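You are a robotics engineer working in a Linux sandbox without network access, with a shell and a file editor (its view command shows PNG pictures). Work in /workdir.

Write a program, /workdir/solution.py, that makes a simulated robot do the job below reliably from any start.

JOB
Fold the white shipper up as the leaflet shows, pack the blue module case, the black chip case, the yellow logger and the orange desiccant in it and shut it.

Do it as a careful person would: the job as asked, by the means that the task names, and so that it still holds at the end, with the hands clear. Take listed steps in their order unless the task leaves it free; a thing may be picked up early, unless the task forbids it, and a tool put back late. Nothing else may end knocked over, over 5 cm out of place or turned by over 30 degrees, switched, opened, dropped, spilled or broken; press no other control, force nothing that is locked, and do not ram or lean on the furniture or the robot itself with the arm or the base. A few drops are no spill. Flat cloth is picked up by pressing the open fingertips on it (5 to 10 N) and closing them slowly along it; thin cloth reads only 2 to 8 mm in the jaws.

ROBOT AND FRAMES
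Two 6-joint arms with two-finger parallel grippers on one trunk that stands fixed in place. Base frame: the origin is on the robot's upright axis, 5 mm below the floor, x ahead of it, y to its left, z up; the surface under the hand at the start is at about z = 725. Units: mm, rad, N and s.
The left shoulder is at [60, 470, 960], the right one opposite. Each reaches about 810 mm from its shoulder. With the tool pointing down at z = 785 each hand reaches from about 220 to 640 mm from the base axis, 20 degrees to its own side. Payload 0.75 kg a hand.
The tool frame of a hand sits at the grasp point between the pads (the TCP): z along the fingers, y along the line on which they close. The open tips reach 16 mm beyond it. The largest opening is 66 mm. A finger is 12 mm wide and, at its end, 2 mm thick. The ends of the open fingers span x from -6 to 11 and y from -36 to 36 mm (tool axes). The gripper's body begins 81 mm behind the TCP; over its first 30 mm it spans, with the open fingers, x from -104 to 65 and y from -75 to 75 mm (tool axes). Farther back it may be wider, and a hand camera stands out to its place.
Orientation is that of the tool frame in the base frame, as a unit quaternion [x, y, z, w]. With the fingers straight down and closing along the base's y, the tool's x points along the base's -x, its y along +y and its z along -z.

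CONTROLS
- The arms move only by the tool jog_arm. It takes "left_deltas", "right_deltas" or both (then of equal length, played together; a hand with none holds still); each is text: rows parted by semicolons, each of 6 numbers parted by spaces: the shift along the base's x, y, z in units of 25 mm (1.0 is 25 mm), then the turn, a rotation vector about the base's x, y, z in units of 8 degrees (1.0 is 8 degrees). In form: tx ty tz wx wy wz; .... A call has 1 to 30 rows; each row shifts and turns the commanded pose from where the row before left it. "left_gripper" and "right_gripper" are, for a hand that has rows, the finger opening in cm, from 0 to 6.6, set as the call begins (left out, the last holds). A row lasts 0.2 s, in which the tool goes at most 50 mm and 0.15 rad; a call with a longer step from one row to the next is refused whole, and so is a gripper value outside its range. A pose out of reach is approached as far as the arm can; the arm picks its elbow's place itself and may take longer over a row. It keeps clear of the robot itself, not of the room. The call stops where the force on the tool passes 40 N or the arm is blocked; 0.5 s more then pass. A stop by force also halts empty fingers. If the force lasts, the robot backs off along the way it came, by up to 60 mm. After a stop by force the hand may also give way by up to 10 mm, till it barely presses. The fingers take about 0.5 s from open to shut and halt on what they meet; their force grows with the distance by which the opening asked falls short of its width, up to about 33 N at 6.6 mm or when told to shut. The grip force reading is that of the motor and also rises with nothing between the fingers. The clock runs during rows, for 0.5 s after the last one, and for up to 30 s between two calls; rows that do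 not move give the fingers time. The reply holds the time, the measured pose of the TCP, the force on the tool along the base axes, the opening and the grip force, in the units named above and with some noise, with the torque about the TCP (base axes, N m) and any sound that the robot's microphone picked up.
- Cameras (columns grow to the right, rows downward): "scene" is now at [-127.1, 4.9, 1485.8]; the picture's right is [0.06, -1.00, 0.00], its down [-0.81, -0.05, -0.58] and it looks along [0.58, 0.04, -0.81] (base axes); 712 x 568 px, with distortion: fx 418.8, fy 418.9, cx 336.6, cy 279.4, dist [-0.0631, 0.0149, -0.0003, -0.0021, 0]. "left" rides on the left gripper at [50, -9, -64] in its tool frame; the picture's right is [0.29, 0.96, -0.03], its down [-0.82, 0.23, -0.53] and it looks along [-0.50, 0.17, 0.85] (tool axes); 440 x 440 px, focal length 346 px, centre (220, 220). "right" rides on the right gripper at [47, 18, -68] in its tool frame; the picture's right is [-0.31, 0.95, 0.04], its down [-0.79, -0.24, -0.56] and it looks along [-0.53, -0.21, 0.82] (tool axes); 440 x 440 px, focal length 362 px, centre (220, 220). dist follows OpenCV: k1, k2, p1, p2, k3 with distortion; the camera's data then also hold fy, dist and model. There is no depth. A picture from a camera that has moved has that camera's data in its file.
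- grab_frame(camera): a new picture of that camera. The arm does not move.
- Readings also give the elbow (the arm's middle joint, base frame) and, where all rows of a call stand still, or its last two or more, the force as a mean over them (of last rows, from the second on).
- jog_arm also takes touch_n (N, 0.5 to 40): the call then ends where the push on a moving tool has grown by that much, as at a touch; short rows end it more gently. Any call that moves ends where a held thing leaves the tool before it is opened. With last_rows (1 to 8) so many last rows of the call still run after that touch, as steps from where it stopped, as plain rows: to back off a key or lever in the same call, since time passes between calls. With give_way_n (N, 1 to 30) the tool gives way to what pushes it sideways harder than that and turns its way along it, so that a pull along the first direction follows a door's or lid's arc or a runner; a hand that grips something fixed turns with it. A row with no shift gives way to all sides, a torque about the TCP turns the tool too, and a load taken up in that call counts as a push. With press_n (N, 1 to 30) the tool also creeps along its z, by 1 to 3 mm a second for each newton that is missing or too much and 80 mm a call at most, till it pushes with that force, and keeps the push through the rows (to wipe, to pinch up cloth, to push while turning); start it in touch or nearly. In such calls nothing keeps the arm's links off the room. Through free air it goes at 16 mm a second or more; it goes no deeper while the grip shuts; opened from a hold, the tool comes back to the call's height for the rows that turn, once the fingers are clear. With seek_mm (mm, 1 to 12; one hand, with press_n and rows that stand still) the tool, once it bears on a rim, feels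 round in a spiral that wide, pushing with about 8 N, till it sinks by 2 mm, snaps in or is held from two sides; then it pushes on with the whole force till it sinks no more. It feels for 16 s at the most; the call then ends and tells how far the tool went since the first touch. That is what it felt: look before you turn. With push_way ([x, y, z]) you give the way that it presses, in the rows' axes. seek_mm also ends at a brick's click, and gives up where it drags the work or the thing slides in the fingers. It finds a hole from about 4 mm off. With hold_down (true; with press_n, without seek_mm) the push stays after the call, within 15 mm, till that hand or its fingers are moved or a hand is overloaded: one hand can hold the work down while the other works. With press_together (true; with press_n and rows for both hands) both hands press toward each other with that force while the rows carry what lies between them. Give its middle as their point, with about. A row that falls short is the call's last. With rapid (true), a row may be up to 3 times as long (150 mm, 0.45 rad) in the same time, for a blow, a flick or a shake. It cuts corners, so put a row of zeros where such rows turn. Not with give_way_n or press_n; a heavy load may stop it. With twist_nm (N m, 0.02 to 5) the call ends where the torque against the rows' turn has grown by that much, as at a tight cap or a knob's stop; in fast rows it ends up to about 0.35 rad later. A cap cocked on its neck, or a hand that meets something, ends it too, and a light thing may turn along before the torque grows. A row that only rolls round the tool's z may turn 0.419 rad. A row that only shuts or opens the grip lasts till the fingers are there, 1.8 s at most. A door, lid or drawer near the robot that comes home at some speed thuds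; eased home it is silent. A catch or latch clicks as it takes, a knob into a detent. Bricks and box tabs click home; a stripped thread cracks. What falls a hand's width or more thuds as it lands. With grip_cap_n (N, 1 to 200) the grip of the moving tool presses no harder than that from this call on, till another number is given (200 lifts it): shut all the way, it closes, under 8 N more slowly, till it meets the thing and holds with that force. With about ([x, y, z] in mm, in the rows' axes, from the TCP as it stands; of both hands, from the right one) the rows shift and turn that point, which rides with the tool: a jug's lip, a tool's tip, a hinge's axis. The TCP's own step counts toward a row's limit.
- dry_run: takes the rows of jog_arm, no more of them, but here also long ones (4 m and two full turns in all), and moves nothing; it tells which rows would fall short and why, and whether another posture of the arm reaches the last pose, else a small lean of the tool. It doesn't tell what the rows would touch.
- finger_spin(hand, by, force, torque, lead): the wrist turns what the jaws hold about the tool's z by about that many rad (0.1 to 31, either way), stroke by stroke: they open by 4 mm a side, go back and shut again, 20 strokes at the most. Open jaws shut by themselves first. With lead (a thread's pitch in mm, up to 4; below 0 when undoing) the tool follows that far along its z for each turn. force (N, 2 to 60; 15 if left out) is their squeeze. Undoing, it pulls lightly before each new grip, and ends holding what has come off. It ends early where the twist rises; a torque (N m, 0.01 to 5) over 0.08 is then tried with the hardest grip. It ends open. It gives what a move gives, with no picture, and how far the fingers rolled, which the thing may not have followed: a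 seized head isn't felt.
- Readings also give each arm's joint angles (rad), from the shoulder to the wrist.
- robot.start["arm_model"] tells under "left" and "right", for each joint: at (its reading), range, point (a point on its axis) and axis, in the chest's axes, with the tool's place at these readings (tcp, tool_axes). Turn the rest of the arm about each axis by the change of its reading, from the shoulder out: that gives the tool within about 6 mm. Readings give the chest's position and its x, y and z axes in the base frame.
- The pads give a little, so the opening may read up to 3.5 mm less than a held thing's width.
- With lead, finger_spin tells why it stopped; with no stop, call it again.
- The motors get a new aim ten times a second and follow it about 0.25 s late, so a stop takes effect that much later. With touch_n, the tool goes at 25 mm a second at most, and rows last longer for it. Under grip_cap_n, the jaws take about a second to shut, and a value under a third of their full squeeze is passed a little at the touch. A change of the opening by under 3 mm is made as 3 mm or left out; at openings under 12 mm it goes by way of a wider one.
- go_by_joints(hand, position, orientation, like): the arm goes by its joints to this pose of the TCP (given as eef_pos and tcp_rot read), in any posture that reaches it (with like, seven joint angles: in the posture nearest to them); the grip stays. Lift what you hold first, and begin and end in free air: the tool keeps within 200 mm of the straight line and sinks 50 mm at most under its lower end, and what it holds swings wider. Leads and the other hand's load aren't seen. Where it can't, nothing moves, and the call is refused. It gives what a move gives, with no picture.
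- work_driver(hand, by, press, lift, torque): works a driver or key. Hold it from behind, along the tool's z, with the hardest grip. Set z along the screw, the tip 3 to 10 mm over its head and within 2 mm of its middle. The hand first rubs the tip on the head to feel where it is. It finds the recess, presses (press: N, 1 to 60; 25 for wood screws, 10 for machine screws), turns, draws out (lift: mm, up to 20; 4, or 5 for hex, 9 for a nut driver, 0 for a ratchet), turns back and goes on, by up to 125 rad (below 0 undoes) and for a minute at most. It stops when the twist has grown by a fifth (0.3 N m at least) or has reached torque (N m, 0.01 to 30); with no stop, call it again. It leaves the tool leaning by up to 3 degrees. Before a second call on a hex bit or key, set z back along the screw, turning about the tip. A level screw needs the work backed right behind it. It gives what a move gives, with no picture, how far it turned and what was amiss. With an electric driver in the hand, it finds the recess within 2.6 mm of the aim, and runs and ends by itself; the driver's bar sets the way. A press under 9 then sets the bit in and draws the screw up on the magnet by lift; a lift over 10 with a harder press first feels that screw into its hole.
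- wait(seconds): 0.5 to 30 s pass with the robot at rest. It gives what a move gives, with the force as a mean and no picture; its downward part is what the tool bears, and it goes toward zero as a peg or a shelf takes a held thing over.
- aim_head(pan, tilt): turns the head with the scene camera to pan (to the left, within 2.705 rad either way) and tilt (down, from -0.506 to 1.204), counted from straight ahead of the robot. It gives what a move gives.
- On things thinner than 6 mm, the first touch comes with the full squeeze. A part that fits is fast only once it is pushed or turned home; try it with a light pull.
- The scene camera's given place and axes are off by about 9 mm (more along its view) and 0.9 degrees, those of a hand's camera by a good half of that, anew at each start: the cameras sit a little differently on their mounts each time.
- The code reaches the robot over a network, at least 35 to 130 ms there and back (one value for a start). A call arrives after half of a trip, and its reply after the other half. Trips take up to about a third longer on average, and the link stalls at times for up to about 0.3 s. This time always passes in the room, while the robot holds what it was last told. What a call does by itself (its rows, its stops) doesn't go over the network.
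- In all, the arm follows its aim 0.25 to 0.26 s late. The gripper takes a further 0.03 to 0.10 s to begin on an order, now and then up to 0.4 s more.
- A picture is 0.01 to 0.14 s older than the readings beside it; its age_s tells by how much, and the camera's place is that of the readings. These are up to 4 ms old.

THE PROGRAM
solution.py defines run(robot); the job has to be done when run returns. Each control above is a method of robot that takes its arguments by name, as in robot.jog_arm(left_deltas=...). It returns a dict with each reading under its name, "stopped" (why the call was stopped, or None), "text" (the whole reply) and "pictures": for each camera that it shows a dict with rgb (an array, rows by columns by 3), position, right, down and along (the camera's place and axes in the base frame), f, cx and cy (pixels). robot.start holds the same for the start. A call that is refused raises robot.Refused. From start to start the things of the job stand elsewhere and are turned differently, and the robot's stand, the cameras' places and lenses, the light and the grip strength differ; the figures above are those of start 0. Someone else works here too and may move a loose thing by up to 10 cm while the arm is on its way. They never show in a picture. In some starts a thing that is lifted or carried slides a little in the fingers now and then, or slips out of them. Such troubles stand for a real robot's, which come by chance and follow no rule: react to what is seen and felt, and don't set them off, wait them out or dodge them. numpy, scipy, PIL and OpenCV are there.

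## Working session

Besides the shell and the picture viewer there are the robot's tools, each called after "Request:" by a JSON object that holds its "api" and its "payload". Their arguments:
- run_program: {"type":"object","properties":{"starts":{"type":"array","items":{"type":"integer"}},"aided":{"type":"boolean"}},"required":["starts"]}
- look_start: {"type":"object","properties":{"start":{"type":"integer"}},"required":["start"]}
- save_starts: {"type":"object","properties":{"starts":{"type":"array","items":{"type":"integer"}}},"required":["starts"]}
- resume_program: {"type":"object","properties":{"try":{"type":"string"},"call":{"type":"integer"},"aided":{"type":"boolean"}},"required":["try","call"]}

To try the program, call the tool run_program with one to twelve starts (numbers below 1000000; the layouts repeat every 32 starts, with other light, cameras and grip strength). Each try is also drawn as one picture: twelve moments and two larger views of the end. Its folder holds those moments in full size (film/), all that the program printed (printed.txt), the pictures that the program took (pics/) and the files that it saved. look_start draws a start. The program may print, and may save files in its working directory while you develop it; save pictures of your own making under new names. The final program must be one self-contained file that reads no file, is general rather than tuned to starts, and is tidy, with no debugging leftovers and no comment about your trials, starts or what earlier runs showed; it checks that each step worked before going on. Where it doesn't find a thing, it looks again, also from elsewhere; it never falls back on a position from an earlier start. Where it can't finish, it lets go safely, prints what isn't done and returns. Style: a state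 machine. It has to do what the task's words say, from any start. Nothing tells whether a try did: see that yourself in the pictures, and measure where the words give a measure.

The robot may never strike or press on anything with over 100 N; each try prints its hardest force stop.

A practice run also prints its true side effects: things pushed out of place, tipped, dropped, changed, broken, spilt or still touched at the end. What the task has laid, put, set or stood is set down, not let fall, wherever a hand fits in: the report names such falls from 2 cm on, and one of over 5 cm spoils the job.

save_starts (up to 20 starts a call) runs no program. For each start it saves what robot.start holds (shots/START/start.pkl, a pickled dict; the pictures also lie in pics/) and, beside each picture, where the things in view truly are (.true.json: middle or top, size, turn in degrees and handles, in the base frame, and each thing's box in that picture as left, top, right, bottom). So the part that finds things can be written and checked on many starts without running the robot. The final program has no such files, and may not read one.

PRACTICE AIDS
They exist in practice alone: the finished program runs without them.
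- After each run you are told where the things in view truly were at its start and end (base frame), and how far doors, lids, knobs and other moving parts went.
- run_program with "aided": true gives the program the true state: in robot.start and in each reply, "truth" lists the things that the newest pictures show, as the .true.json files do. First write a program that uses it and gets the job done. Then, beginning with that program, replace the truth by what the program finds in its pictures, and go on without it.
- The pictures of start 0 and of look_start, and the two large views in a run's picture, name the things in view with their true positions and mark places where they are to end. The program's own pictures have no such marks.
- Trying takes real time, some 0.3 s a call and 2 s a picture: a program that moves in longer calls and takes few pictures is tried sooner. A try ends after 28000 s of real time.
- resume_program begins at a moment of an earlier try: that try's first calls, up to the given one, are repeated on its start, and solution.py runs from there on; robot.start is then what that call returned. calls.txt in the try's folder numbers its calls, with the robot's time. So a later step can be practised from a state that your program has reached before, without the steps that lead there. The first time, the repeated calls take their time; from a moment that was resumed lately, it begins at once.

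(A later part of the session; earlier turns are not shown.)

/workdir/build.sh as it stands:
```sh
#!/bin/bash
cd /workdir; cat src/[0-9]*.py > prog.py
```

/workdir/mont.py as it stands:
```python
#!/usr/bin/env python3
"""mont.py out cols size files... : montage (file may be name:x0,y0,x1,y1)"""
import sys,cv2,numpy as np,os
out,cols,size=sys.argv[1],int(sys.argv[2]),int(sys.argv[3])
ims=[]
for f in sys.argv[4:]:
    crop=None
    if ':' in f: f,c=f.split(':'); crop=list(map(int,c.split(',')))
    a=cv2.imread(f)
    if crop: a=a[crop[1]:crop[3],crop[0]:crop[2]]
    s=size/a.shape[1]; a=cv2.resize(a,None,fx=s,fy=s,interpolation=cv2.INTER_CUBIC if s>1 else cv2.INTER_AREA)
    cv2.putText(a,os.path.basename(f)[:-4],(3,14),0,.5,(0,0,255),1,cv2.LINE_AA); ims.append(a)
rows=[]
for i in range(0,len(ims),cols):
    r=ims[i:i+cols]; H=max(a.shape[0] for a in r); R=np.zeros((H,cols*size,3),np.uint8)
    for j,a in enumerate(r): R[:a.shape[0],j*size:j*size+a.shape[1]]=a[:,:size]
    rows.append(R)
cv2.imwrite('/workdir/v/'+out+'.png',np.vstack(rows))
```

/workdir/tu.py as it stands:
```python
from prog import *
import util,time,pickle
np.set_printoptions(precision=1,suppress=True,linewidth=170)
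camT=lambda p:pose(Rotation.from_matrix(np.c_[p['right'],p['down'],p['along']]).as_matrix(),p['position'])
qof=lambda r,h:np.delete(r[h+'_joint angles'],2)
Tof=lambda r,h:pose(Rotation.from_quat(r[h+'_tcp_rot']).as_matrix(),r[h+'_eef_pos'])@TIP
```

View /workdir/v/a.png

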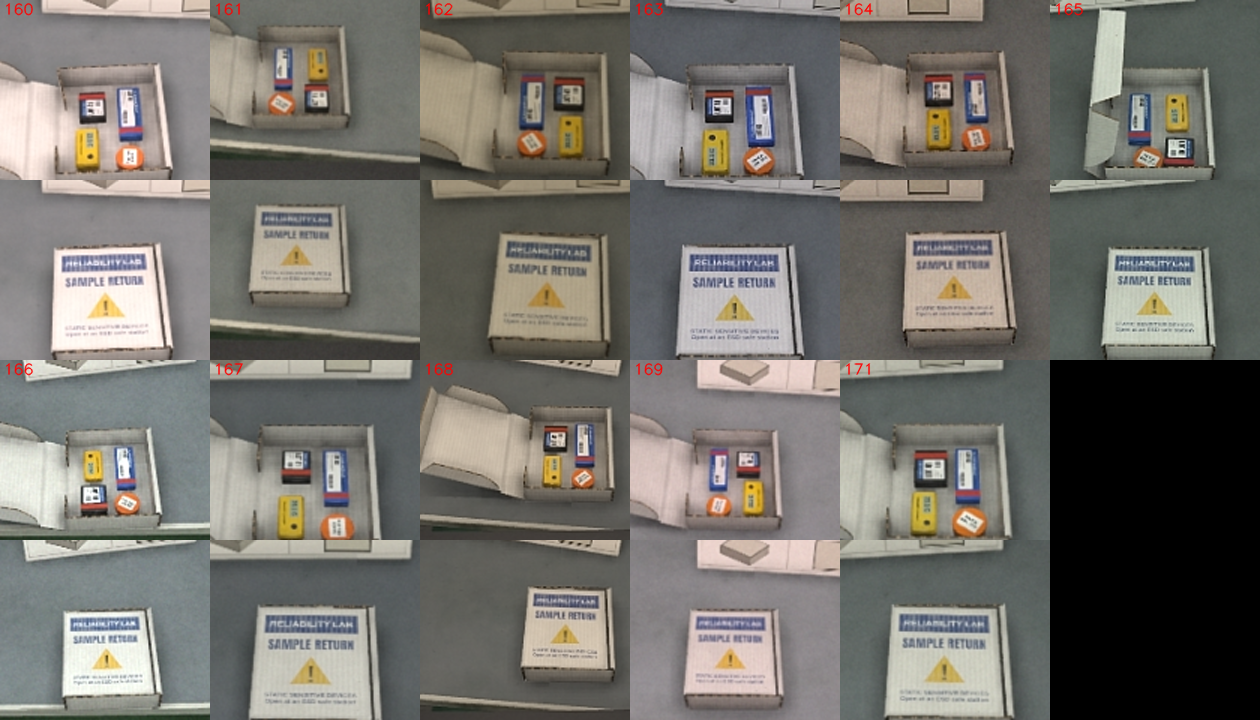

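View /workdir/runs/130_start165/film.png

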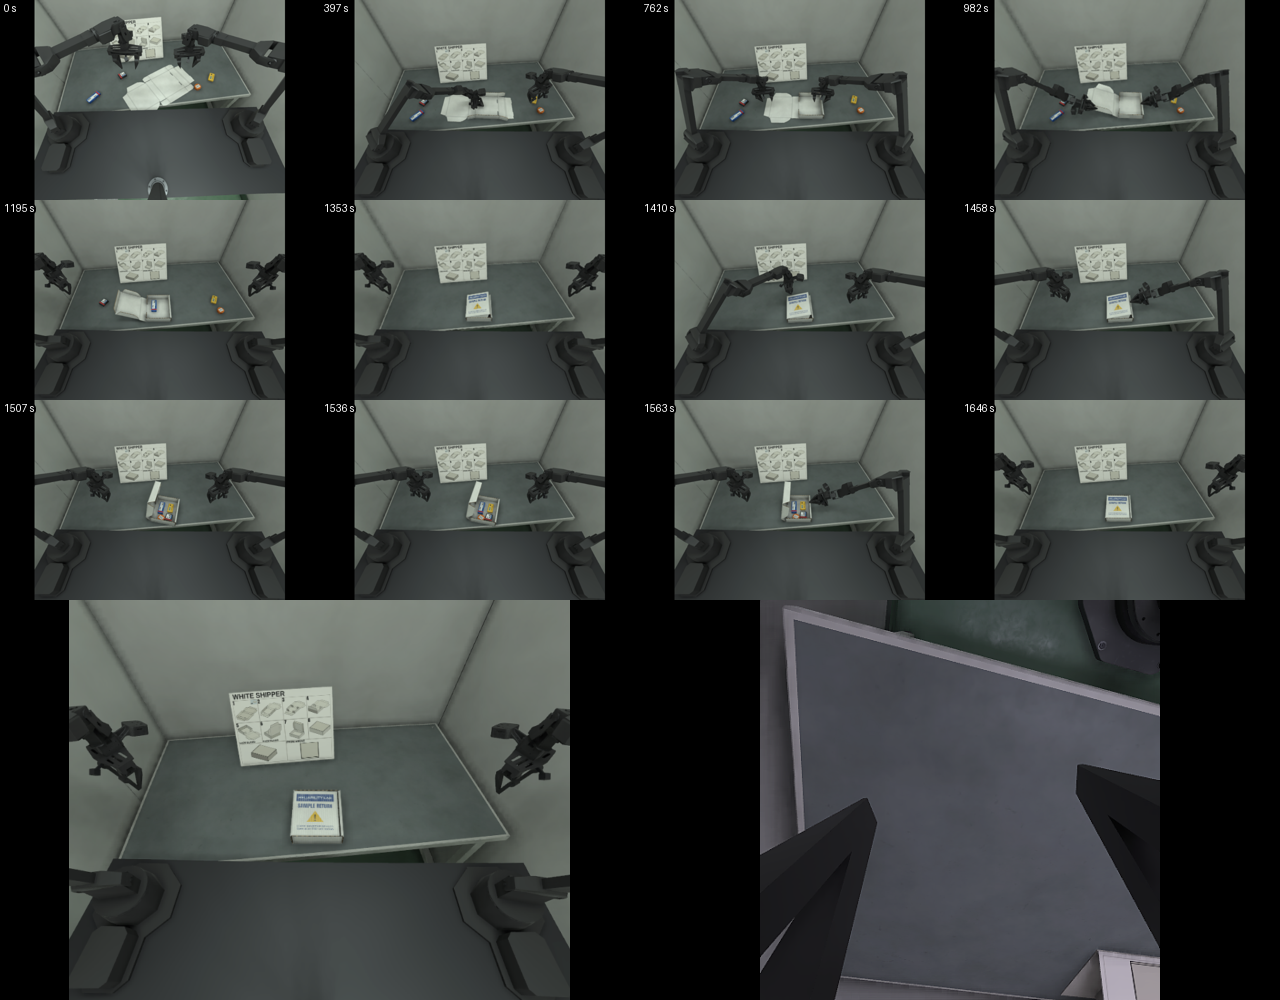

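```bash
cd /workdir; P=runs/130_start165/pics; ls $P | grep png | tail -36 | head -9 | tr '\n' ' '; C=250,190,450,380; ./mont.py b 3 440 $P/569_scene.png:$C $P/596_scene.png:$C $P/657_scene.png:$C $P/683_scene.png:$C $P/719_scene.png:$C $P/745_scene.png:$C; grep -n "    def shut" -A62 solution.py | tail -110
```

```text
528_scene.png 530_right.png 541_scene.png 543_left.png 554_scene.png 556_right.png 567_scene.png 569_scene.png 575_scene.png 1899:    def shut(self):
1900-        """Brings the lid down, tucks the flap in against the other hand and presses the lid home."""
1901-        box, front, back = self.box, self.front, self.back
1902-
1903-        def straddle(lid, y=88.5, z=None):
1904-            behind = np.array([0, y, z or 38 - 0.6 * (lid - 64)])
1905-            above = on_lid(brentq(lambda s: norm(on_lid(s, 90, lid) - behind) - OPEN, 140, 230), 90, lid)
1906-            lean = deg(np.arctan2(above[2] - behind[2], behind[1] - above[1]))
1907-            return box.at((above + behind) / 2, lean, 90, 180)
1908-
1909-        def tuck(lid, flap):
1910-            return box.at(on_lid(323.5, 90, lid, flap) - [0, 1, 0], 24, -90, 180, -25)
1911-
1912-        self.hold_ridge()
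1913-        upright = (90, 15, 43) if box.folds['lid'] < 30 else (90, 47, 35)
1914-        self.raise_lid(upright)
1915-        box.expect({'back wall': 50, 'lid': 35}, margin=40)
1916-        back.play(self.forking(upright, (90, 50, 35)) + self.forking((90, 50, 35), (90, 64, 35), step=2))
1917-        back.go(self.fork(90, 64, 35, 200), self.fork(90, 64, 26, 195), straddle(64, 88, 66), straddle(64, 106, 58),
1918-                straddle(64, 106), straddle(64), step=6)
1919-        front.stay(2, push=down(0))
1920-        front.go(*[box.at([0, y, z], 64, -90, 180) for y, z in ((-74, 59), (-125, 64))])
1921-        front.go(box.at([0, -115, 110], 24, -90, 180, -25), tuck(64, 45), grip=50)
1922-        box.expect({'back wall': 89, 'lid': 92})
1923-        box.folds.update({'flap': 86, 'far wing': 90, 'near wing': 90})
1924-        self.rig.play(Move(front, [tuck(64, flap) for flap in range(50, 116, 5)], push=box.way(0, 7, -2)),
1925-                      Move(back, [back.aim], push=box.way(0, -7, 0)))
1926-        self.rig.play(Move(front, [tuck(lid, 180 - lid) for lid in range(65, 82, 2)]),
1927-                      Move(back, [straddle(lid) for lid in range(65, 82, 2)]))
1928-        self.rig.play(Move(front, [front.aim], push=down(0)),
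1929-                      Move(back, [straddle(lid) for lid in range(82, 93, 2)], push=down(8)))
1930-        front.go(*[shift(*box.way(0, y, z)) @ front.aim for y, z in ((-20, 15), (-90, 30))])
1931-        self.rig.wait(15)
1932-        back.stay(4, push=down(0))
1933-        back.go(shift(*box.way(0, 20, 60)) @ back.aim, step=4)
1934-        self.rig.obstacles = box.cloud()
1935-        self.rig.park()
1936-        self.rig.wait(5)
1937-        view = self.rig.scene()
1938-        if not lid_is_down(view, search_shipper(view, box.frame, box.folds)):
1939-            box.expect({'back wall': 50, 'lid': 55, 'flap': 70}, margin=30)
1940-            raise Setback('the lid does not stay down')
1941-        return self.step_done()
1942-
1943-
1944-def run(robot):
1945-    job = Job(robot)
1946-    while job.state:
1947-        job.advance()
```

View /workdir/v/b.png

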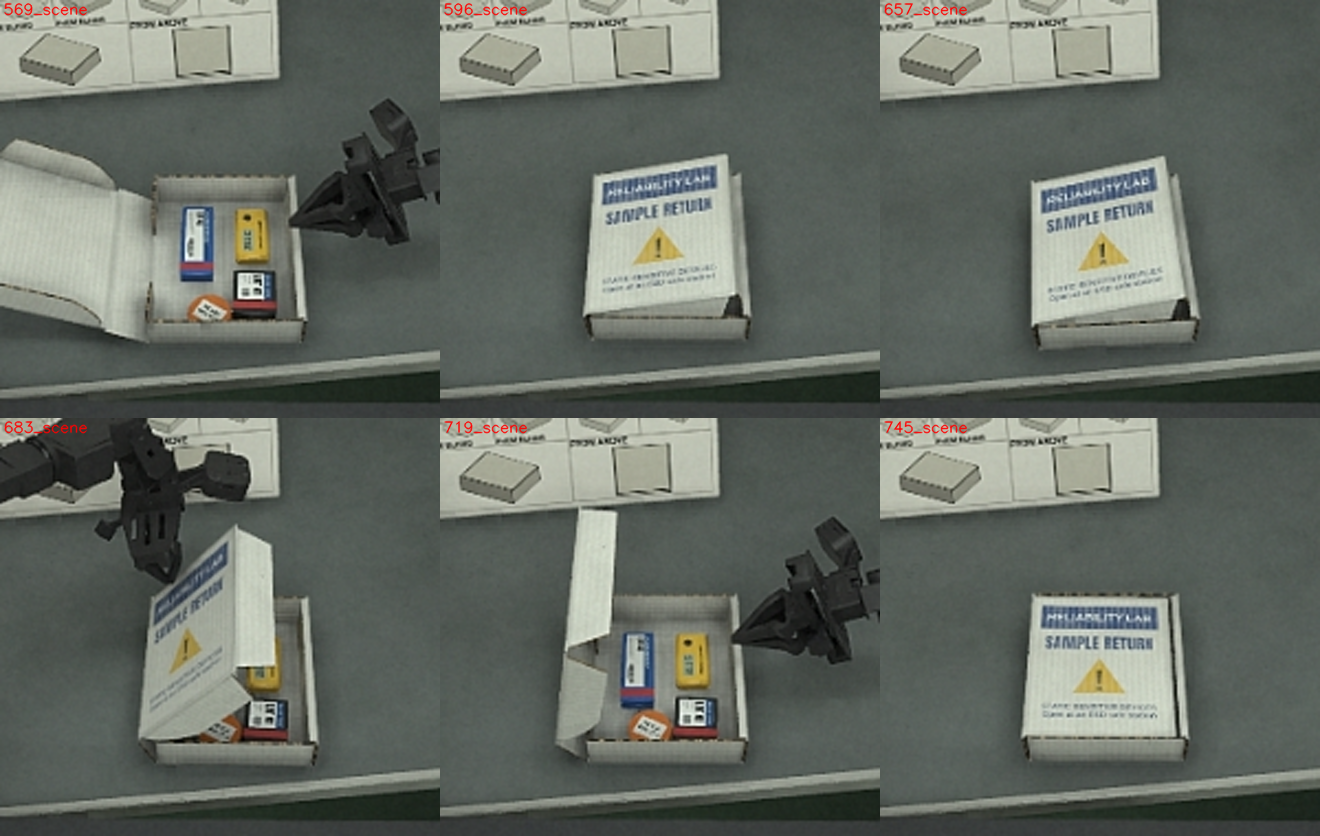

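```bash
cd /workdir; grep -n "    def pack" -A44 solution.py; sed -n 1436,1472p solution.py; grep -n "^ITEMS\|^SLOTS" -A8 solution.py | head -30; ls src
```

```text
1887:    def pack(self):
1888-        for _ in range(7):
1889-            self.find_items()
1890-            self.slots = self.slots or self.plan_slots()
1891-            if not self.items:
1892-                return self.step_done()
1893-            name, frame = next(name for name in self.slots if name in self.items), self.box.frame
1894-            yaw = deg(np.arctan2(frame[1, 0], frame[0, 0]))
1895-            self.transfer(name, [item_pose(apply(frame, [*self.slots[name], CARD]), yaw)])
1896-            self.packed[name] = self.slots[name]
1897-        raise Setback('the items do not stay in the shipper')
1898-
1899-    def shut(self):
1900-        """Brings the lid down, tucks the flap in against the other hand and presses the lid home."""
1901-        box, front, back = self.box, self.front, self.back
1902-
1903-        def straddle(lid, y=88.5, z=None):
1904-            behind = np.array([0, y, z or 38 - 0.6 * (lid - 64)])
1905-            above = on_lid(brentq(lambda s: norm(on_lid(s, 90, lid) - behind) - OPEN, 140, 230), 90, lid)
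1906-            lean = deg(np.arctan2(above[2] - behind[2], behind[1] - above[1]))
1907-            return box.at((above + behind) / 2, lean, 90, 180)
1908-
1909-        def tuck(lid, flap):
1910-            return box.at(on_lid(323.5, 90, lid, flap) - [0, 1, 0], 24, -90, 180, -25)
1911-
1912-        self.hold_ridge()
1913-        upright = (90, 15, 43) if box.folds['lid'] < 30 else (90, 47, 35)
1914-        self.raise_lid(upright)
1915-        box.expect({'back wall': 50, 'lid': 35}, margin=40)
1916-        back.play(self.forking(upright, (90, 50, 35)) + self.forking((90, 50, 35), (90, 64, 35), step=2))
1917-        back.go(self.fork(90, 64, 35, 200), self.fork(90, 64, 26, 195), straddle(64, 88, 66), straddle(64, 106, 58),
1918-                straddle(64, 106), straddle(64), step=6)
1919-        front.stay(2, push=down(0))
1920-        front.go(*[box.at([0, y, z], 64, -90, 180) for y, z in ((-74, 59), (-125, 64))])
1921-        front.go(box.at([0, -115, 110], 24, -90, 180, -25), tuck(64, 45), grip=50)
1922-        box.expect({'back wall': 89, 'lid': 92})
1923-        box.folds.update({'flap': 86, 'far wing': 90, 'near wing': 90})
1924-        self.rig.play(Move(front, [tuck(64, flap) for flap in range(50, 116, 5)], push=box.way(0, 7, -2)),
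1925-                      Move(back, [back.aim], push=box.way(0, -7, 0)))
1926-        self.rig.play(Move(front, [tuck(lid, 180 - lid) for lid in range(65, 82, 2)]),
1927-                      Move(back, [straddle(lid) for lid in range(65, 82, 2)]))
1928-        self.rig.play(Move(front, [front.aim], push=down(0)),
1929-                      Move(back, [straddle(lid) for lid in range(82, 93, 2)], push=down(8)))
1930-        front.go(*[shift(*box.way(0, y, z)) @ front.aim for y, z in ((-20, 15), (-90, 30))])
1931-        self.rig.wait(15)
        arm.play([crease.at(*place) for place in [first] * 2 + path], grip=0, cap=25)
        held = inv(box.frame) @ arm.aim
        frames, box.frame = [box.frame] + line(box.frame, goal, 8, 0.03), goal
        slack = np.clip(turn_between(frames[0], goal)[2] * 2, -0.04, 0.04)
        path = [frame @ held for frame in frames]
        arm.play(path + [pose(rz(slack) @ path[-1][:3, :3], path[-1][:3, 3])])
        arm.stay(2, grip=OPEN)
        arm.rise(55, cap=FULL_GRIP)
        self.rig.obstacles = box.cloud()

    def find_items(self):
        """Checks on the packed items, and finds the others from the head or, failing that, from the hands."""
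        def search(view):
            for name in self.items:
                self.items[name] = self.items[name] or find_item(view, name, self.box.floor, (480, 0), (290, 700), 2)
            return all(self.items.values())

        self.rig.park()
        self.look()
        view = self.scene
        self.packed = {name: slot for name, slot in self.packed.items() if shows_at(view, name, self.box.frame, slot)}
        self.items = {name: None for name in ITEMS if name not in self.packed}
        lookouts = itertools.product(self.rig.arms.values(), [(360, 170), (300, 330), (470, 330), (470, 520), None])
        while not search(view):
            arm, place = next(lookouts, (None, None))
            if arm is None:
                raise Setback('not found: ' + ', '.join(name for name, item in self.items.items() if not item))
            if place:
                self.rig.rest(arm, place=(*place, 1000))
            else:
                self.rig.park(arm)
            view = arm.view()
        for name, item in list(self.items.items()):
            slot = apply(inv(self.box.frame), item.place)[:2]
            if np.all(np.abs(slot) < (82, 64)):
                self.packed[self.items.pop(name).name] = slot

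693:ITEMS = {'blue module case': (100, 38), 'black chip case': (58, 48),
694-         'yellow logger': (77, 41), 'orange desiccant': (48, 48)}
695-BLUE, BLACK, YELLOW, ORANGE = ITEMS
696-ITEM_HEIGHT = 17.5
697-Item = namedtuple('Item', 'name place yaw size')
698-
699-
700-def colour_masks(image, scale):
701-    """Which pixels have the colour of each item, the red of the cases' bands and the white of the labels."""
1_kin.py
2_model.py
3_vision.py
4_motion.py
5_plan.py
6_skills.py
7_job.py
```

```bash
cd /workdir; P=runs/130_start165/pics; C=200,170,560,400; ./mont.py b 3 440 $P/528_scene.png:$C $P/530_right.png $P/541_scene.png:$C; grep -n "^def plan_transfer" -B22 -A44 solution.py
```

```text
1100-    """Of (ease, choice) pairs in order of preference, the first choice that is about as easy as any."""
1101-    options = list(options)
1102-    most = max(ease for ease, _ in options)
1103-    if most < least:
1104-        raise OutOfReach('no hand reaches it')
1105-    return next(choice for ease, choice in options if ease >= min(most - 0.05, 0.6))
1106-
1107-
1108-def item_pose(place, yaw):
1109-    return pose(rz(rad(yaw)), place)
1110-
1111-
1112-def item_cloud(item):
1113-    spans = [np.linspace(-size / 2, size / 2, 7) for size in item.size]
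1114-    return apply(item_pose(item.place, item.yaw), corners(*spans, [ITEM_HEIGHT]))
1115-
1116-
1117-def over(grasp):
1118-    """The pose before a grasp from which the hand's camera sees the whole item."""
1119-    return grasp @ shift(38, 0, -125)
1120-
1121-
1122:def plan_transfer(arms, item, goals, obstacles):
1123-    """The arm and its poses for taking an item across its width and setting it down at one of the goals."""
1124-    def best(arm, places, grip, approach):
1125-        poses = [place @ pose(rz(half), 0) @ grip for place in places for half in (0, np.pi)]
1126-        scores = [arm.ease(tip, approach(tip)) for tip in poses]
1127-        scores = [ease if ease < -0.5 else min(ease, 0.7 + hand_gap(tip, item.size[1] + 8, obstacles) / 10)
1128-                  - 0.03 * norm(turn_between(arm.aim, tip)) for ease, tip in zip(scores, poses)]
1129-        return max(scores), poses[np.argmax(scores)]
1130-
1131-    turns = [pose(rz(rad(a)), 0) for a in (range(0, 180, 30) if item.name == ORANGE else [item.yaw])]
1132-    options = []
1133-    for arm, lean, roll in itertools.product(arms, range(-20, 41, 10), (0, -7, 7, -14, 14)):
1134-        height = 4 + 6 * cos(lean) + 5.5 * sin(abs(lean)) + item.size[1] / 2 * sin(abs(roll))
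1135-        grip = tool([0, 0, height], lean, 0, 0) @ nudge([0, 0, 0, rad(roll), 0, 0]) @ shift(-3.5, 0, 6)
1136-        ease, pick = best(arm, [shift(*item.place) @ t for t in turns], grip, over)
1137-        cost = abs(lean) / 80 + abs(roll) / 25
1138-        if ease - cost > max([-1.2] + [option[0] for option in options]):
1139-            other, drop = best(arm, goals, grip, lambda tip: shift(z=70) @ tip)
1140-            if min(ease, other) > -0.3:
1141-                options.append((min(ease, other) - cost, arm, pick, drop))
1142-    if not options:
1143-        raise OutOfReach(f'no hand reaches the {item.name}')
1144-    return max(options, key=lambda option: option[0])[1:]
1145-
1146-
1147-# ---------------------------------------------------------------- skills
1148-
1149-ENDS = {'far': 1, 'near': -1}
1150-DWELL = 10
1151-LID = 'back wall', 'lid', 'flap'
1152-
1153-
1154-def down(force):
1155-    return np.array([0, 0, -float(force)])
1156-
1157-
1158-class Skills:
1159-    """What the hands can do with the shipper and the items. `front` and `back` are the hands at its two ends."""
1160-
1161-    def __init__(self, robot):
1162-        self.rig = Rig(robot)
1163-        self.box = self.front = self.back = self.scene = None
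1164-        self.items, self.packed = {}, {}
1165-
1166-    def azimuth(self, arm):
```

View /workdir/v/b.png

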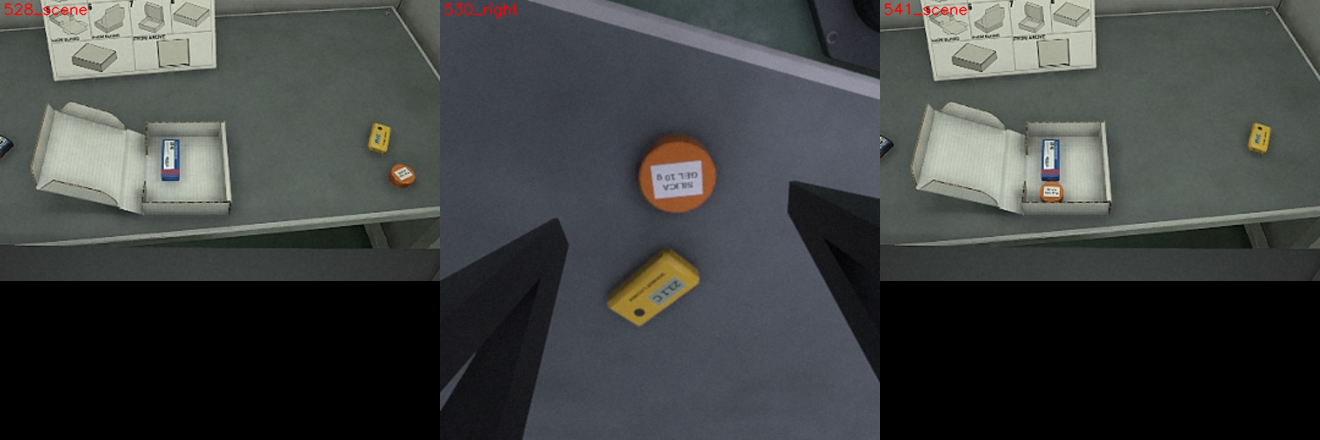

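```bash
cd /workdir; P=runs/130_start165/pics; C=290,250,410,360; ./mont.py b 3 440 $P/541_scene.png:$C $P/554_scene.png:$C $P/567_scene.png:$C; grep -n "    def plan_slots" -A26 solution.py; sed -n 700,790p solution.py
```

```text
1880:    def plan_slots(self):
1881-        """Two rows along the shipper, with each far place filled by the hand on its own side."""
1882-        blue, black = (np.sign(self.items[name].place[1]) if name in self.items else 1 for name in (BLUE, BLACK))
1883-        row, far = blue * self.box.sense, -blue * black
1884-        return {BLUE: (30, 33 * row), ORANGE: (-58, 29 * row),
1885-                BLACK: (46 * far, -29 * row), YELLOW: (-38 * far, -33 * row)}
1886-
1887-    def pack(self):
1888-        for _ in range(7):
1889-            self.find_items()
1890-            self.slots = self.slots or self.plan_slots()
1891-            if not self.items:
1892-                return self.step_done()
1893-            name, frame = next(name for name in self.slots if name in self.items), self.box.frame
1894-            yaw = deg(np.arctan2(frame[1, 0], frame[0, 0]))
1895-            self.transfer(name, [item_pose(apply(frame, [*self.slots[name], CARD]), yaw)])
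1896-            self.packed[name] = self.slots[name]
1897-        raise Setback('the items do not stay in the shipper')
1898-
1899-    def shut(self):
1900-        """Brings the lid down, tucks the flap in against the other hand and presses the lid home."""
1901-        box, front, back = self.box, self.front, self.back
1902-
1903-        def straddle(lid, y=88.5, z=None):
1904-            behind = np.array([0, y, z or 38 - 0.6 * (lid - 64)])
1905-            above = on_lid(brentq(lambda s: norm(on_lid(s, 90, lid) - behind) - OPEN, 140, 230), 90, lid)
1906-            lean = deg(np.arctan2(above[2] - behind[2], behind[1] - above[1]))
def colour_masks(image, scale):
    """Which pixels have the colour of each item, the red of the cases' bands and the white of the labels."""
    hue, saturation, value = np.moveaxis(cv2.cvtColor(image.astype(np.float32), cv2.COLOR_RGB2HSV), -1, 0)
    vivid = (saturation > 0.36) & (value > 0.55)
    ground = cv2.medianBlur((60 * value).clip(0, 255).astype(np.uint8), int(55 / scale) * 2 + 1) / 60
    dark = value < (0.9 * cv2.GaussianBlur(value, (0, 0), 3)).clip(0.4 * ground, 0.7 * ground)
    tinted = (saturation > np.interp(scale, (1, 2), (0.36, 0.25))) & (value > 0.55)
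    return {BLUE: tinted & (hue > 195) & (hue < 265), BLACK: ~vivid & dark,
            YELLOW: vivid & (hue > 33) & (hue < 70), ORANGE: vivid & (hue > 8) & (hue < 33),
            'red': vivid & ((hue > 265) | (hue < 10)), 'white': ~vivid & (value > 1.25)}


def grown(mask, by):
    return cv2.dilate(mask.astype(np.uint8), np.ones((2 * by + 1,) * 2, np.uint8)) > 0


def patches(mask, least):
    """The connected parts of a mask that have more than `least` pixels."""
    _, labels, stats, _ = cv2.connectedComponentsWithStats(mask.astype(np.uint8))
    return [labels == label for label in np.flatnonzero(stats[1:, cv2.CC_STAT_AREA] > least) + 1]


def blobs(image, free, name, scale):
    """The parts of a picture from above that are coloured like the item, each with a measure of doubt.

    A case's band may look orange. Taking only true red for it is in doubt, but parts it from the desiccant."""
    masks = colour_masks(np.where(free[..., None], image / (np.median(image[free], 0) + 1), 1), scale)
    own, white, warm = masks[name], masks['white'], masks['red'] | masks[ORANGE]
    card = sum(patches(white, 3500 / scale ** 2), np.zeros_like(white))

    def like_black_case(blob):
        hull = cv2.convexHull(cv2.findNonZero(blob.astype(np.uint8)))
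        whole = cv2.fillConvexPoly(np.zeros(blob.shape, np.uint8), hull, 1) > 0
        return 0.03 < warm[whole].mean() < 0.4 and (masks[BLUE] | masks[YELLOW])[whole].mean() < 0.15

    for band, doubt in [(warm, 0), (masks['red'], 0.15)] if name in (BLUE, BLACK) else [(own, 0)]:
        mask = (own | band) & free & ~grown(card & (name == BLACK), round(2.4 / scale))
        for patch in patches(grown(mask | white & ~card & grown(mask, 4), 1), 800 / scale ** 2):
            blob = mask & patch
            if own[blob].mean() > 0.25 and (name != BLACK or like_black_case(blob)):
                yield blob, doubt


def find_item(view, name, floor, middle, span, scale):
    """The item on a level floor within a window of the base frame, or None."""
    top = floor + ITEM_HEIGHT
    image = view.from_above(cv2.GaussianBlur(view.rgb, (0, 0), 0.5), middle, span, top, scale)
    free = view.from_above(view.free.astype(np.uint8), middle, span, top, scale) > 0
    if free.mean() < 0.05:
        return None
    eye, best, least = view.camera[:3, 3], None, 0.4
    for blob, doubt in blobs(image, free, name, scale):
        above = cv2.convexHull((np.argwhere(blob) * scale + middle - span).astype(np.float32))
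        below = (eye[:2] + (above - eye[:2]) * (eye[2] - floor) / (eye[2] - top)).astype(np.float32)
        area, footprint = cv2.intersectConvexConvex(above, below)
        if area > 300:
            place, size, yaw = cv2.minAreaRect(footprint)
            size, yaw = np.sort(size)[::-1] + scale, yaw + 90 * (size[0] < size[1])
            misfit = np.abs(np.log(size / ITEMS[name])).max() + doubt
            if misfit < least:
                best, least = Item(name, np.r_[place, floor], yaw, size), misfit
    return best


def shows_at(view, name, frame, slot):
    """Whether an item's colour shows in its slot, against the card round it."""
    image = view.from_above(cv2.GaussianBlur(view.rgb, (0, 0), 0.5), frame[:2, 3], (120, 120),
                            frame[2, 3] + ITEM_HEIGHT, 2)
    own = colour_masks(image / (0.65 * np.median(image, (0, 1)) + 1), 2)[name]
    places = (2 * np.indices(own.shape).transpose(1, 2, 0) - 120) @ frame[:2, :2]
    return own[(np.abs(places - slot) < np.add(ITEMS[name], 8) / 2).all(2)].mean() > 0.06


def is_bare(view, spot, half):
    """Whether a square of the table shows whole and has nothing on it."""
    image, free = (view.from_above(layer, spot[:2], (half, half), spot[2], 4)
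                   for layer in (view.rgb, view.free.astype(np.uint8)))
    level = np.log(cv2.GaussianBlur(image.astype(np.float32), (0, 0), 1) + 5)
    return free.all() and np.abs(level - np.median(level, (0, 1))).max() < 0.22


# ---------------------------------------------------------------- moving

STIFFNESS = np.array([82, 225, 285, 63, 133, 10.4])
PLAY, PLAY_PER_LOAD = np.array([3, 2.5, 3, 3.3, 3.5, 3.4]) * 1e-3, 1.5e-3
SAG = np.array([0, 2.6, 2.4, 4, 2, 0]) * 1e-3
OPEN, FULL_GRIP, MOST_ROWS, MOST_STRAIN = 66, 200, 30, 0.11
Move = namedtuple('Move', 'arm path grip push', defaults=(None, None))


def camera_pose(picture):
```

View /workdir/v/b.png

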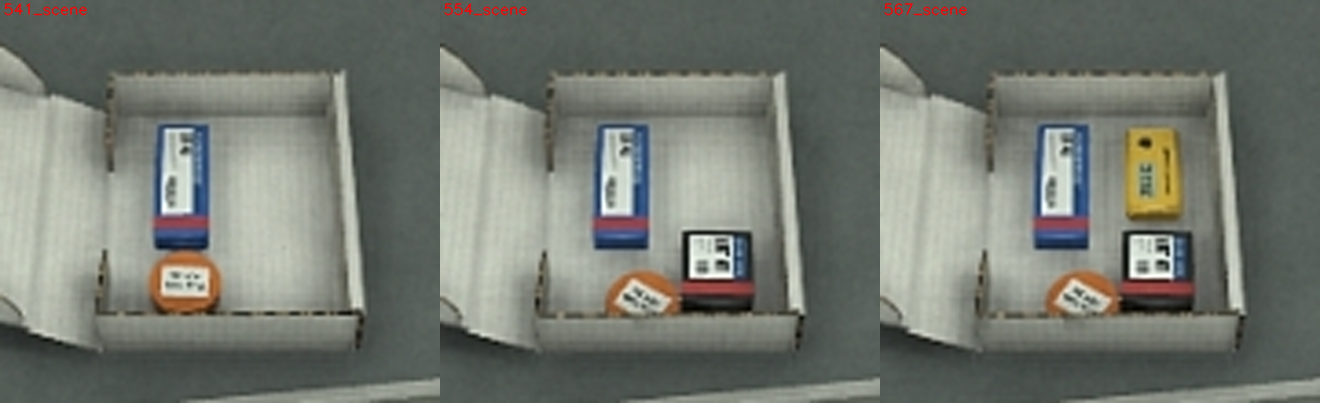

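```bash
cd /workdir; grep -n "def cloud" -B2 -A16 solution.py; grep -n "^def hand_gap" -A20 solution.py; grep -n "def raised" -A6 solution.py; grep -n "def swing" -A18 solution.py; grep -n "    def go\b" -A8 solution.py; grep -n "    def through" -A8 solution.py; cat sol.sh mk.sh; wc -l mock*.py dev*.py
```

```text
364-        return pose(np.diag([1, self.sense, 1]), [x, y * self.sense, self.floor])
365-
366:    def cloud(self):
367-        return apply(self.frame, folded(self.folds, *RIM[:2]))
368-
369-
370-class Crease:
371-    """Poses of a hand whose jaws lie across a crease on the table; u runs outward from the crease."""
372-
373-    def __init__(self, box, name, along, lean, heading):
374-        panel = PANELS[name]
375-        self.box, self.name, self.lean, self.out = box, name, lean, rz(rad(panel.out))[:, 0]
376-        self.axis = np.cross(self.out, [0, 0, 1])
377-        self.point = np.r_[panel.hinge, 0] + along * np.abs(self.axis)
378-        self.axes = tool(0, lean, heading, heading)[:3, :3]
379-        self.length = ((panel.outline - panel.hinge) @ self.out[:2]).max()
380-        self.stages = (37 if panel.out % 180 else 25, 50)
381-        self.jaws = 43 if name == 'inner wall' else OPEN
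382-
184:def hand_gap(tip, width, points, load=()):
185-    """About how far a hand, with the boxes that it holds, stays from the nearest of the points."""
186-    p = apply(inv(tip), points)
187-    x, y, z = p[:, 0], np.abs(p[:, 1]) - width / 2, p[:, 2]
188-    fingers = np.max([z, -88 - z, -y, 0.9 * y + 0.41 * z - 1, x + 0.19 * z - 9, 0.35 * z - 0.93 * x - 1], 0)
189-    boxes = [np.maximum(part.min(0) - p, p - part.max(0)).max(1) for part in [*HAND_PARTS, *load]]
190-    return np.min([fingers, *boxes])
191-
192-# ---------------------------------------------------------------- the shipper
193-# Its frame lies on the table under the middle of the bottom, with y toward the lid and x away
194-# from the robot. Where the lid lies to the right the frame is a mirror image and the hands swap.
195-
196-TABLE, CARD = 722.0, 3.0
197-Panel = namedtuple('Panel', 'parent hinge out outline')
198-
199-
200-def make_panels():
201-    """Each panel's parent, a point of its crease, the azimuth in which it lies and its outline."""
202-    def whole(half):
203-        return np.array(half + [(-x, y) for x, y in half[::-1]], float)
204-
896:    def raised(self, tip, height):
897-        """A pose higher up, and nearer to the shoulder where the arm would have to stretch for it."""
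898-        wrist = apply(inv(self.flaws.root) @ tip, [0, 0, -HAND]) - shoulder(self.name)
899-        excess = norm(wrist + [0, 0, max(height, 0)]) - max(norm(wrist), 590)
900-        return shift(*-1.1 * max(excess, 0) * unit(wrist[:2]), max(height, 0)) @ tip
901-
902-    def through(self, *tips, step=25):
905:    def swing(self, origin, goal):
906-        """A path by the joints, raised where it would sink below the line between its ends."""
907-        start, end = self.joints(origin), self.joints(goal)
908-        floors = lowest(origin), lowest(goal)
909-
910-        def at(t):
911-            tip = self.tip_at(start + t * (end - start))
912-            return self.raised(tip, np.interp(t, (0, 1), floors) - lowest(tip))
913-
914-        times = np.linspace(0, 1, 31)
915-        tips = [at(t) for t in times]
916-        rows = np.cumsum([0] + [max(norm(b[:3, 3] - a[:3, 3]) / 36, norm(turn_between(a, b)) / 0.115, 0.01)
917-                                for a, b in zip(tips, tips[1:])])
918-        return [at(t) for t in np.interp(ramp(0, max(rows[-1] - 0.4, 0), 1), rows, times)] + [goal]
919-
920-    def play(self, path, grip=None, push=None, cap=None):
921-        self.rig.play(Move(self, path, grip, push), cap=cap)
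922-
923-    def go(self, *tips, step=25, **how):
--
1406:    def swing_ear(self, arm, name, most, lean):
1407-        """Pushes an ear round its upright crease, low down, with the outer fingertip."""
1408-        signs, azimuth = [ENDS[name.split()[0]], np.sign(self.azimuth(arm)), 1], self.azimuth(arm)
1409-
1410-        def arc(angle, gap=3):
1411-            place = [74.5 - 42 * sin(angle) + gap * cos(angle), 83.2 + 42 * cos(angle) + (gap + 3) * sin(angle), 17]
1412-            return self.box.at(np.multiply(place, signs), lean, azimuth, azimuth)
1413-
1414-        side = PANELS[name].parent
1415-        start = min(self.box.folds[name], 60) if self.box.folds[name] > 30 else -45
1416-        before = arc(start, 17 + 49 * max(0, cos(self.box.folds[side])))
1417-        arm.travel(shift(z=62) @ before, grip=54)
1418-        arm.land(before)
1419-        self.box.expect({side: self.box.folds[side], name: 0.59 * most})
1420-        arm.play(line(arm.aim, arc(start), 6) + [arc(angle) for angle in ramp(start, most, 7.5)])
1421-        self.rig.wait(DWELL)
1422-        arm.play([arc(angle, 6) for angle in ramp(most, 68, 12)])
1423-        arm.rise(62)
1424-
923:    def go(self, *tips, step=25, **how):
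924-        self.play(self.through(*tips, step=step), **how)
925-
926-    def route(self, goal):
927-        """A path that rises, swings over and sinks, high enough to clear what stands on the table."""
928-        for height in range(0, 260, 20):
929-            ends = [self.raised(tip, TABLE + height - lowest(tip)) for tip in (self.aim, goal)]
930-            path = self.swing(*ends)
931-            gaps = [hand_gap(tip, self.width, self.rig.obstacles) for tip in [self.aim, goal] + path]
902:    def through(self, *tips, step=25):
903-        return sum((line(a, b, step) for a, b in zip((self.aim,) + tips, tips)), [])
904-
905-    def swing(self, origin, goal):
906-        """A path by the joints, raised where it would sink below the line between its ends."""
907-        start, end = self.joints(origin), self.joints(goal)
908-        floors = lowest(origin), lowest(goal)
909-
910-        def at(t):
#!/bin/bash
# sol.sh "first,last,src,tries,ex.fn" : write the dev solution.py
cd /workdir; ./build.sh; printf "import sys; sys.path.insert(0,'/workdir')\nimport harness,ex\nrun=harness.make($1)\n" > solution.py
#!/bin/bash
cd /workdir; export OMP_NUM_THREADS=1 OPENBLAS_NUM_THREADS=1; ./build.sh; python3 mock.py "$@" 2>&1 | cut -c1-150 | grep -v "^[0-9]* 419,-*57\( [a-z]*\)*$" | head -9; echo mock done
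   63 mock.py
   27 dev0.py
  107 dev1.py
   85 dev2.py
  282 total
```

```bash
cd /workdir; cat mock.py; cat harness.py | head -70; cat ed.py
```

```text
"""offline kinematic check: mock.py first last [starts...]"""
from tu import *
import prog,sys,traceback,harness
from multiprocessing import Pool
class Refused(Exception): pass
def edgepts(P): return np.vstack([np.linspace(a,b,5) for a,b in itertools.combinations(P,2)])
class Mock:
    Refused=Refused
    def __init__(s,i): s.start=util.start(i);s.T={h:Tof(s.start,h)@inv(TIP) for h in SIDE};s.w=dict.fromkeys(SIDE,66);s.worst={};s.rows=0;s.held=0
    def note(s,k,v):
        if v<s.worst.get(k,(1e9,))[0]: s.worst[k]=(round(v,2 if abs(v)<1 else None),[f.lineno for f in traceback.extract_stack() if f.filename.endswith('prog.py')][:2])
    def reply(s):
        r=dict(text='',stopped=None)
        for h,a in s.job.rig.arms.items(): r.update({h+'_joint angles':np.insert(a.target,2,0),h+'_gripper_width':s.w[h],h+'_ft_force':[0,0,0],h+'_eef_pos':s.T[h][:3,3],h+'_tcp_rot':Rotation.from_matrix(s.T[h][:3,:3]).as_quat()})
        return r
    def go_by_joints(s,**k): return s.reply()
    def wait(s,seconds): s.rows+=seconds*5;return s.reply()
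    def jog_arm(s,**k):
        for h in SIDE:
            if h+'_gripper' in k: s.w[h]=max(k[h+'_gripper']*10,s.held if k.get('grip_cap_n')==20 else 0)
            if h+'_deltas' in k:
                R=np.array([r.split() for r in k[h+'_deltas'].split(';')],float);s.note('row',min(1-norm(R[:,:3],axis=1).max()/2,1-rad(norm(R[:,3:],axis=1).max()*8)/.15))
        s.rows+=len(R)+3;return s.reply()
def one(i):
    m=Mock(i%32);j=m.job=Job(m);t=util.truth(i%32);w=t['white shipper'];rng=np.random.default_rng(i);z=w['centre'][2]-1.5 if i<32 else rng.uniform(712,732);out=[]
    B=pose(rz(rad(w['yaw'])),[*w['centre'][:2],z]);B=B@np.diag([np.sign(B[0,0]),1,1,1])
    I={n:Item(n,np.r_[t[n]['centre'][:2],z],t[n]['yaw'],np.array(t[n]['size'][:2])) for n in ITEMS}
    fl={h:Flaws(joints=rad(rng.normal(0,[1,.4,.3,3,1.2,1.8]))) for h in SIDE}
    m.aim_head=lambda **k:m.reply();j.rig.scene=lambda *a:None;prog.search_shipper=lambda *a:0;prog.lid_is_down=lambda *a:1;prog.find_blank=lambda v:B;prog.find_camera=lambda *a:0;prog.find_fingers=lambda *a:0;prog.calibrate=lambda *a:(fl,np.eye(4),B,dict(left=9,right=9,scene=1));rh=j.rock_home;j.rock_home=lambda:(rh(),setattr(j.rig,'clicks',2));ro=j.roll_over;j.roll_over=lambda:(i%2 and (j.rig.rest(),j.box.folds.update({'wall top':55,'inner wall':49})),ro())
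    for a in j.rig.arms.values(): a.view=lambda **k:None
    def fi(v,n,*a): m.held=I[n].size[1]*(a[-1]<1);return I[n]
    prog.shows_at=lambda *a:True;prog.find_item=fi;prog.is_bare=lambda v,p,h:all(np.abs(item_cloud(it)-p)[:,:2].max(1).min()>h+8 for it in I.values())
    last=[None]
    def look():
        if i>=32 and (j.box.loose or last[0] is not j.box.frame):
            e=rng.normal(0,[3,3,1]);j.box.frame=j.box.frame@pose(rz(rad(e[2])),[*e[:2],0])
        last[0]=j.box.frame;j.box.loose={};j.rig.obstacles=j.box.cloud();m.held=0;return 0
    j.look=look;tr=j.transfer;play=j.rig.play
    def transfer(n,g,*a):
        r=tr(n,g,*a);I[n]=I[n]._replace(place=g[0][:3,3],yaw=0);m.held=0
        if len(g)>1: out.append(n[:3])
        return r
    j.transfer=transfer
    def play2(*moves,cap=None):
        A=j.rig.arms;P={h:[a.aim] for h,a in A.items()};P.update({v.arm.name:v.path for v in moves});play(*moves,cap=cap)
        for h,o in (('left','right'),('right','left')): m.note('cmd',hand_gap(A[h].command@TIP,m.w[h],apply(A[o].aim,np.vstack([edgepts(p) for p in hand_parts(m.w[o])]))))
        for k in range(0,max(map(len,P.values())),2):
            T={h:p[min(k,len(p)-1)] for h,p in P.items()}
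            if norm(T['left'][:3,3]-T['right'][:3,3])<350: m.note('arms',hand_gap(T['left'],m.w['left'],apply(T['right'],np.vstack([edgepts(p) for p in hand_parts(m.w['right'])]))))
            for v in moves:
                h=v.arm.name;q=v.arm.joints(T[h]);H=np.vstack([apply(x,np.vstack(HAND_PARTS)) for x in (T[h],forward(h,q))])
                m.note('body',np.maximum(H[:,0]-197,H[:,2]-870).min());m.note('q5',q[4]);m.note('q3',q[2]);m.note('lim',min(*(HIGH-q),*(q-LOW)))
    j.rig.play=play2
    try:
        prog.print=lambda t:out.append('['+t[:38]+(str([f.name for f in traceback.extract_tb(sys.exc_info()[2])][2:4]) if sys.exc_info()[2] else '')+']')
        while (n:=j.state): j.advance();out+=["%d,%d"%tuple(j.place[:2,3])]*(n=="survey")
    except Setback as e: out.append(('SETBACK',n,str(e),[f.lineno for f in traceback.extract_tb(e.__traceback__) if f.filename.endswith('prog.py')][:4]))
    except Exception: out.append(traceback.format_exc()[-400:])
    lim=dict(cmd=-99,row=.03,arms=5,body=-2,q5=.12,q3=.5,lim=0)
    return ' '.join(map(str,[i,*out,*[f'{k}:{v[0]}@{v[1]}'.replace(' ','') for k,v in m.worst.items() if v[0]<lim[k]]]))
if __name__=='__main__':
    with Pool(2) as p:
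        for o in p.imap(one,list(map(int,sys.argv[1:])) or range(32)): print(o,flush=True)
"""dev harness: logs estimates against the truth, pickles the state before each step"""
import sys,prog,pickle,traceback,time,os
from prog import *
np.set_printoptions(precision=1,suppress=True,linewidth=170)
ORDER=['survey','clear','square','sides','ears','front_wall','lock','back_wall','wings','flap','square','pack','shut']
ab=lambda n:''.join(w[0] for w in n.split())
class Spy:
    def __init__(s,robot,n):
        s.r=robot;s.start=robot.start;s.Refused=robot.Refused;s.n=n;s.tr={};s.now={};s.clock=0;s.log=[];s.job=None;s.out=open('out.txt','w');s.pics=0;s.peek=()
    def say(s,*a): print(*a,file=s.out,flush=True)
    def __getattr__(s,k):
        def f(**kw):
            try: r=getattr(s.r,k)(**kw)
            except s.Refused as e: s.say('  REFUSED',str(e)[:150]);raise
            s.n+=1;s.clock=r.get('clock',s.clock);s.last=r
            if k=='grab_frame':
                s.now={t['name'].replace('white shipper','').strip():t for t in r.get('truth') or []};s.tr.update(s.now);s.pics+=1
            else:
                x=[l for l in r['text'].split('\n') if not l.startswith(('left_','right_','chest','head','clock','stops so')) and 'joints allow' not in l]
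                if x: s.say('  !!',s.n,str(x)[:170])
                for a in s.job.rig.arms.values():
                    if a.name+'_deltas' in kw: s.log.append(dict(n=s.n,h=a.name,asked=backward(a.name,a.command@TIP),target=a.target,q=np.delete(r[a.name+'_joint angles'],2),drift=a.drift,push=a.push,F=r[a.name+'_ft_force'],M=r[a.name+'_moment'],w=r[a.name+'_gripper_width'],rows=kw[a.name+'_deltas'].count(';')+1,flaws=a.flaws,B=s.job.box and s.job.box.frame,where=[(f.name,f.lineno) for f in traceback.extract_stack() if f.filename.endswith('prog.py')]))
            if k=='jog_arm' and s.peek and any(f.name in s.peek for f in traceback.extract_stack()[-6:]):
                h=s.peek[0];h={'F':s.job.front.name,'K':s.job.back.name}.get(h,h);g=s.grab_frame(camera=h);a=g['pictures'][h]['rgb']
                cv2.imwrite(f'p{s.n:03d}k.png',a[::-1,::-1,::-1] if h!='scene' else a[130:430,200:500,::-1]);s.say('  pk',s.n,*['%.0f'%s.now[tname(n,s.job.box.sense)]['now'] if tname(n,s.job.box.sense) in s.now else '-' for n in s.peek if n in NAMES])
            return r
        return f
def tname(n,sense):
    n=n.replace('far','right' if sense>0 else 'left').replace('near','left' if sense>0 else 'right').replace('wing','lid wing')
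    return 'lid flap' if n=='flap' else n
def watch(spy):
    look,fi=Skills.look,prog.find_item
    def look2(j):
        loose=[n for n in NAMES if n in j.box.loose];before=pickle.loads(pickle.dumps(j.box));sc=j.rig.scene;V=[];j.rig.scene=lambda:V.append(sc()) or V[-1];share=0
        try: return look(j)
        finally:
            del j.rig.scene;b=j.box;v=V[-1];share=np.divide(*v.support(inv(v.camera)@b.frame,b.folds));t=spy.now.get('');T={n:spy.now[tname(n,b.sense)]['now'] for n in NAMES if tname(n,b.sense) in spy.now};loose+=[n for n in WINGS if n in T and n not in loose and j.state=='flap']
            if t and not hasattr(j,'bias'): j.bias=b.frame[:2,3]-t['centre'][:2]
            u=v.pixels(apply(inv(v.camera)@b.frame,[0,50,30])).astype(int);cv2.imwrite(f'p{spy.n:03d}.png',v.rgb[max(0,u[1]-110):u[1]+100,max(0,u[0]-150):u[0]+150,::-1])
            pickle.dump((v,before,T,t,getattr(j,'bias',0)),open(f'look{spy.n:03d}.pkl','wb'))
            e=b.frame[:2,3]-t['centre'][:2]-j.bias if t else np.zeros(2);show=[n for n in NAMES if n in loose or abs(T.get(n,b.folds[n])-b.folds[n])>8]
            if loose or norm(e)>4 or share<.78: spy.say('  look',spy.n,*['%.2f'%share]*int(share<.85),*([e] if norm(e)>4 else []),*[f"{ab(n)}={b.folds[n]:.0f}"+(f"/{T[n]:.0f}" if n in T else '') for n in show])
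    def fi2(v,name,floor,mid,span,scale):
        it=fi(v,name,floor,mid,span,scale);t=spy.now.get(name)
        if scale<1:
            cv2.imwrite(f'p{spy.n:03d}h.png',v.rgb[::-1,::-1,::-1]);pickle.dump((v,name,floor,mid,span,scale,t),open(f'item{spy.n:03d}.pkl','wb'))
        if it is None or scale<1 and t and (norm(it.place[:2]-t['centre'][:2])>6 or np.abs(it.size-t['size'][:2]).max()>6): spy.say('  item',spy.n,name[:5],*([None] if it is None else [it.place[:2].round()]+(['err',it.place[:2]-t['centre'][:2],round((it.yaw-t['yaw']+90)%180-90),it.size-t['size'][:2]] if t else [it.size])))
        return it
    Skills.look,prog.find_item=look2,fi2
def make(src=None,last=None,tries=1,then=None,peek=()):
    """src='run/state' to resume; last=state before which to stop"""
    def run(robot):
        j,n=pickle.load(open(f'/workdir/runs/{src}.pkl','rb')) if src else (None,0)
        spy=Spy(robot,n);watch(spy);spy.peek=peek
        if j is None: j=Job(spy)
        spy.job=j;j.rig.robot=spy;left=[tries];j.undone=[s for s in STEPS if s in j.undone]
        for k,v in Job(spy).__dict__.items() if 'pictures' in robot.start and 'left' in robot.start['pictures'] and 'right' in robot.start['pictures'] else (): j.__dict__.setdefault(k,v)
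        j.box and j.box.__dict__.setdefault('rocked',False)
        if j.state in STEPS: j.state=j.undone[0]
        for a in j.rig.arms.values():
            q=a.q
            if a.name+'_joint angles' in robot.start: a.read(robot.start)
            if np.abs(q-a.q).max()>.02: spy.say('resync',a.name);a.target=a.q;a.sync()
        def told(text):
            tb=sys.exc_info()[2];left[0]-=1
            spy.say('  SETBACK',spy.n,text.partition(': ')[2][:100],[(f.name,f.lineno) for f in traceback.extract_tb(tb)][1:4])
            for c in ('scene','left','right'): cv2.imwrite(f'p{spy.n:03d}x{c[0]}.png',j.rig.picture(c)['rgb'][...,::-1])
        prog.print=told
        try:
            while left[0]>0:
def sub(f,*pairs):
    p='/workdir/src/'+[x for x in __import__('os').listdir('/workdir/src') if x.startswith(str(f))][0] if isinstance(f,int) else f
    s=open(p).read()
    for a,b in zip(pairs[::2],pairs[1::2]):
        if isinstance(a,tuple):
            assert s.count(a[0])==1,(s.count(a[0]),a[0]);i=s.index(a[0]);k=s.index(a[1],i+1) if a[1] else len(s);s=s[:i]+b+s[k:]
        else:
            assert s.count(a)==1,(s.count(a),a);s=s.replace(a,b)
    open(p,'w').write(s)
```

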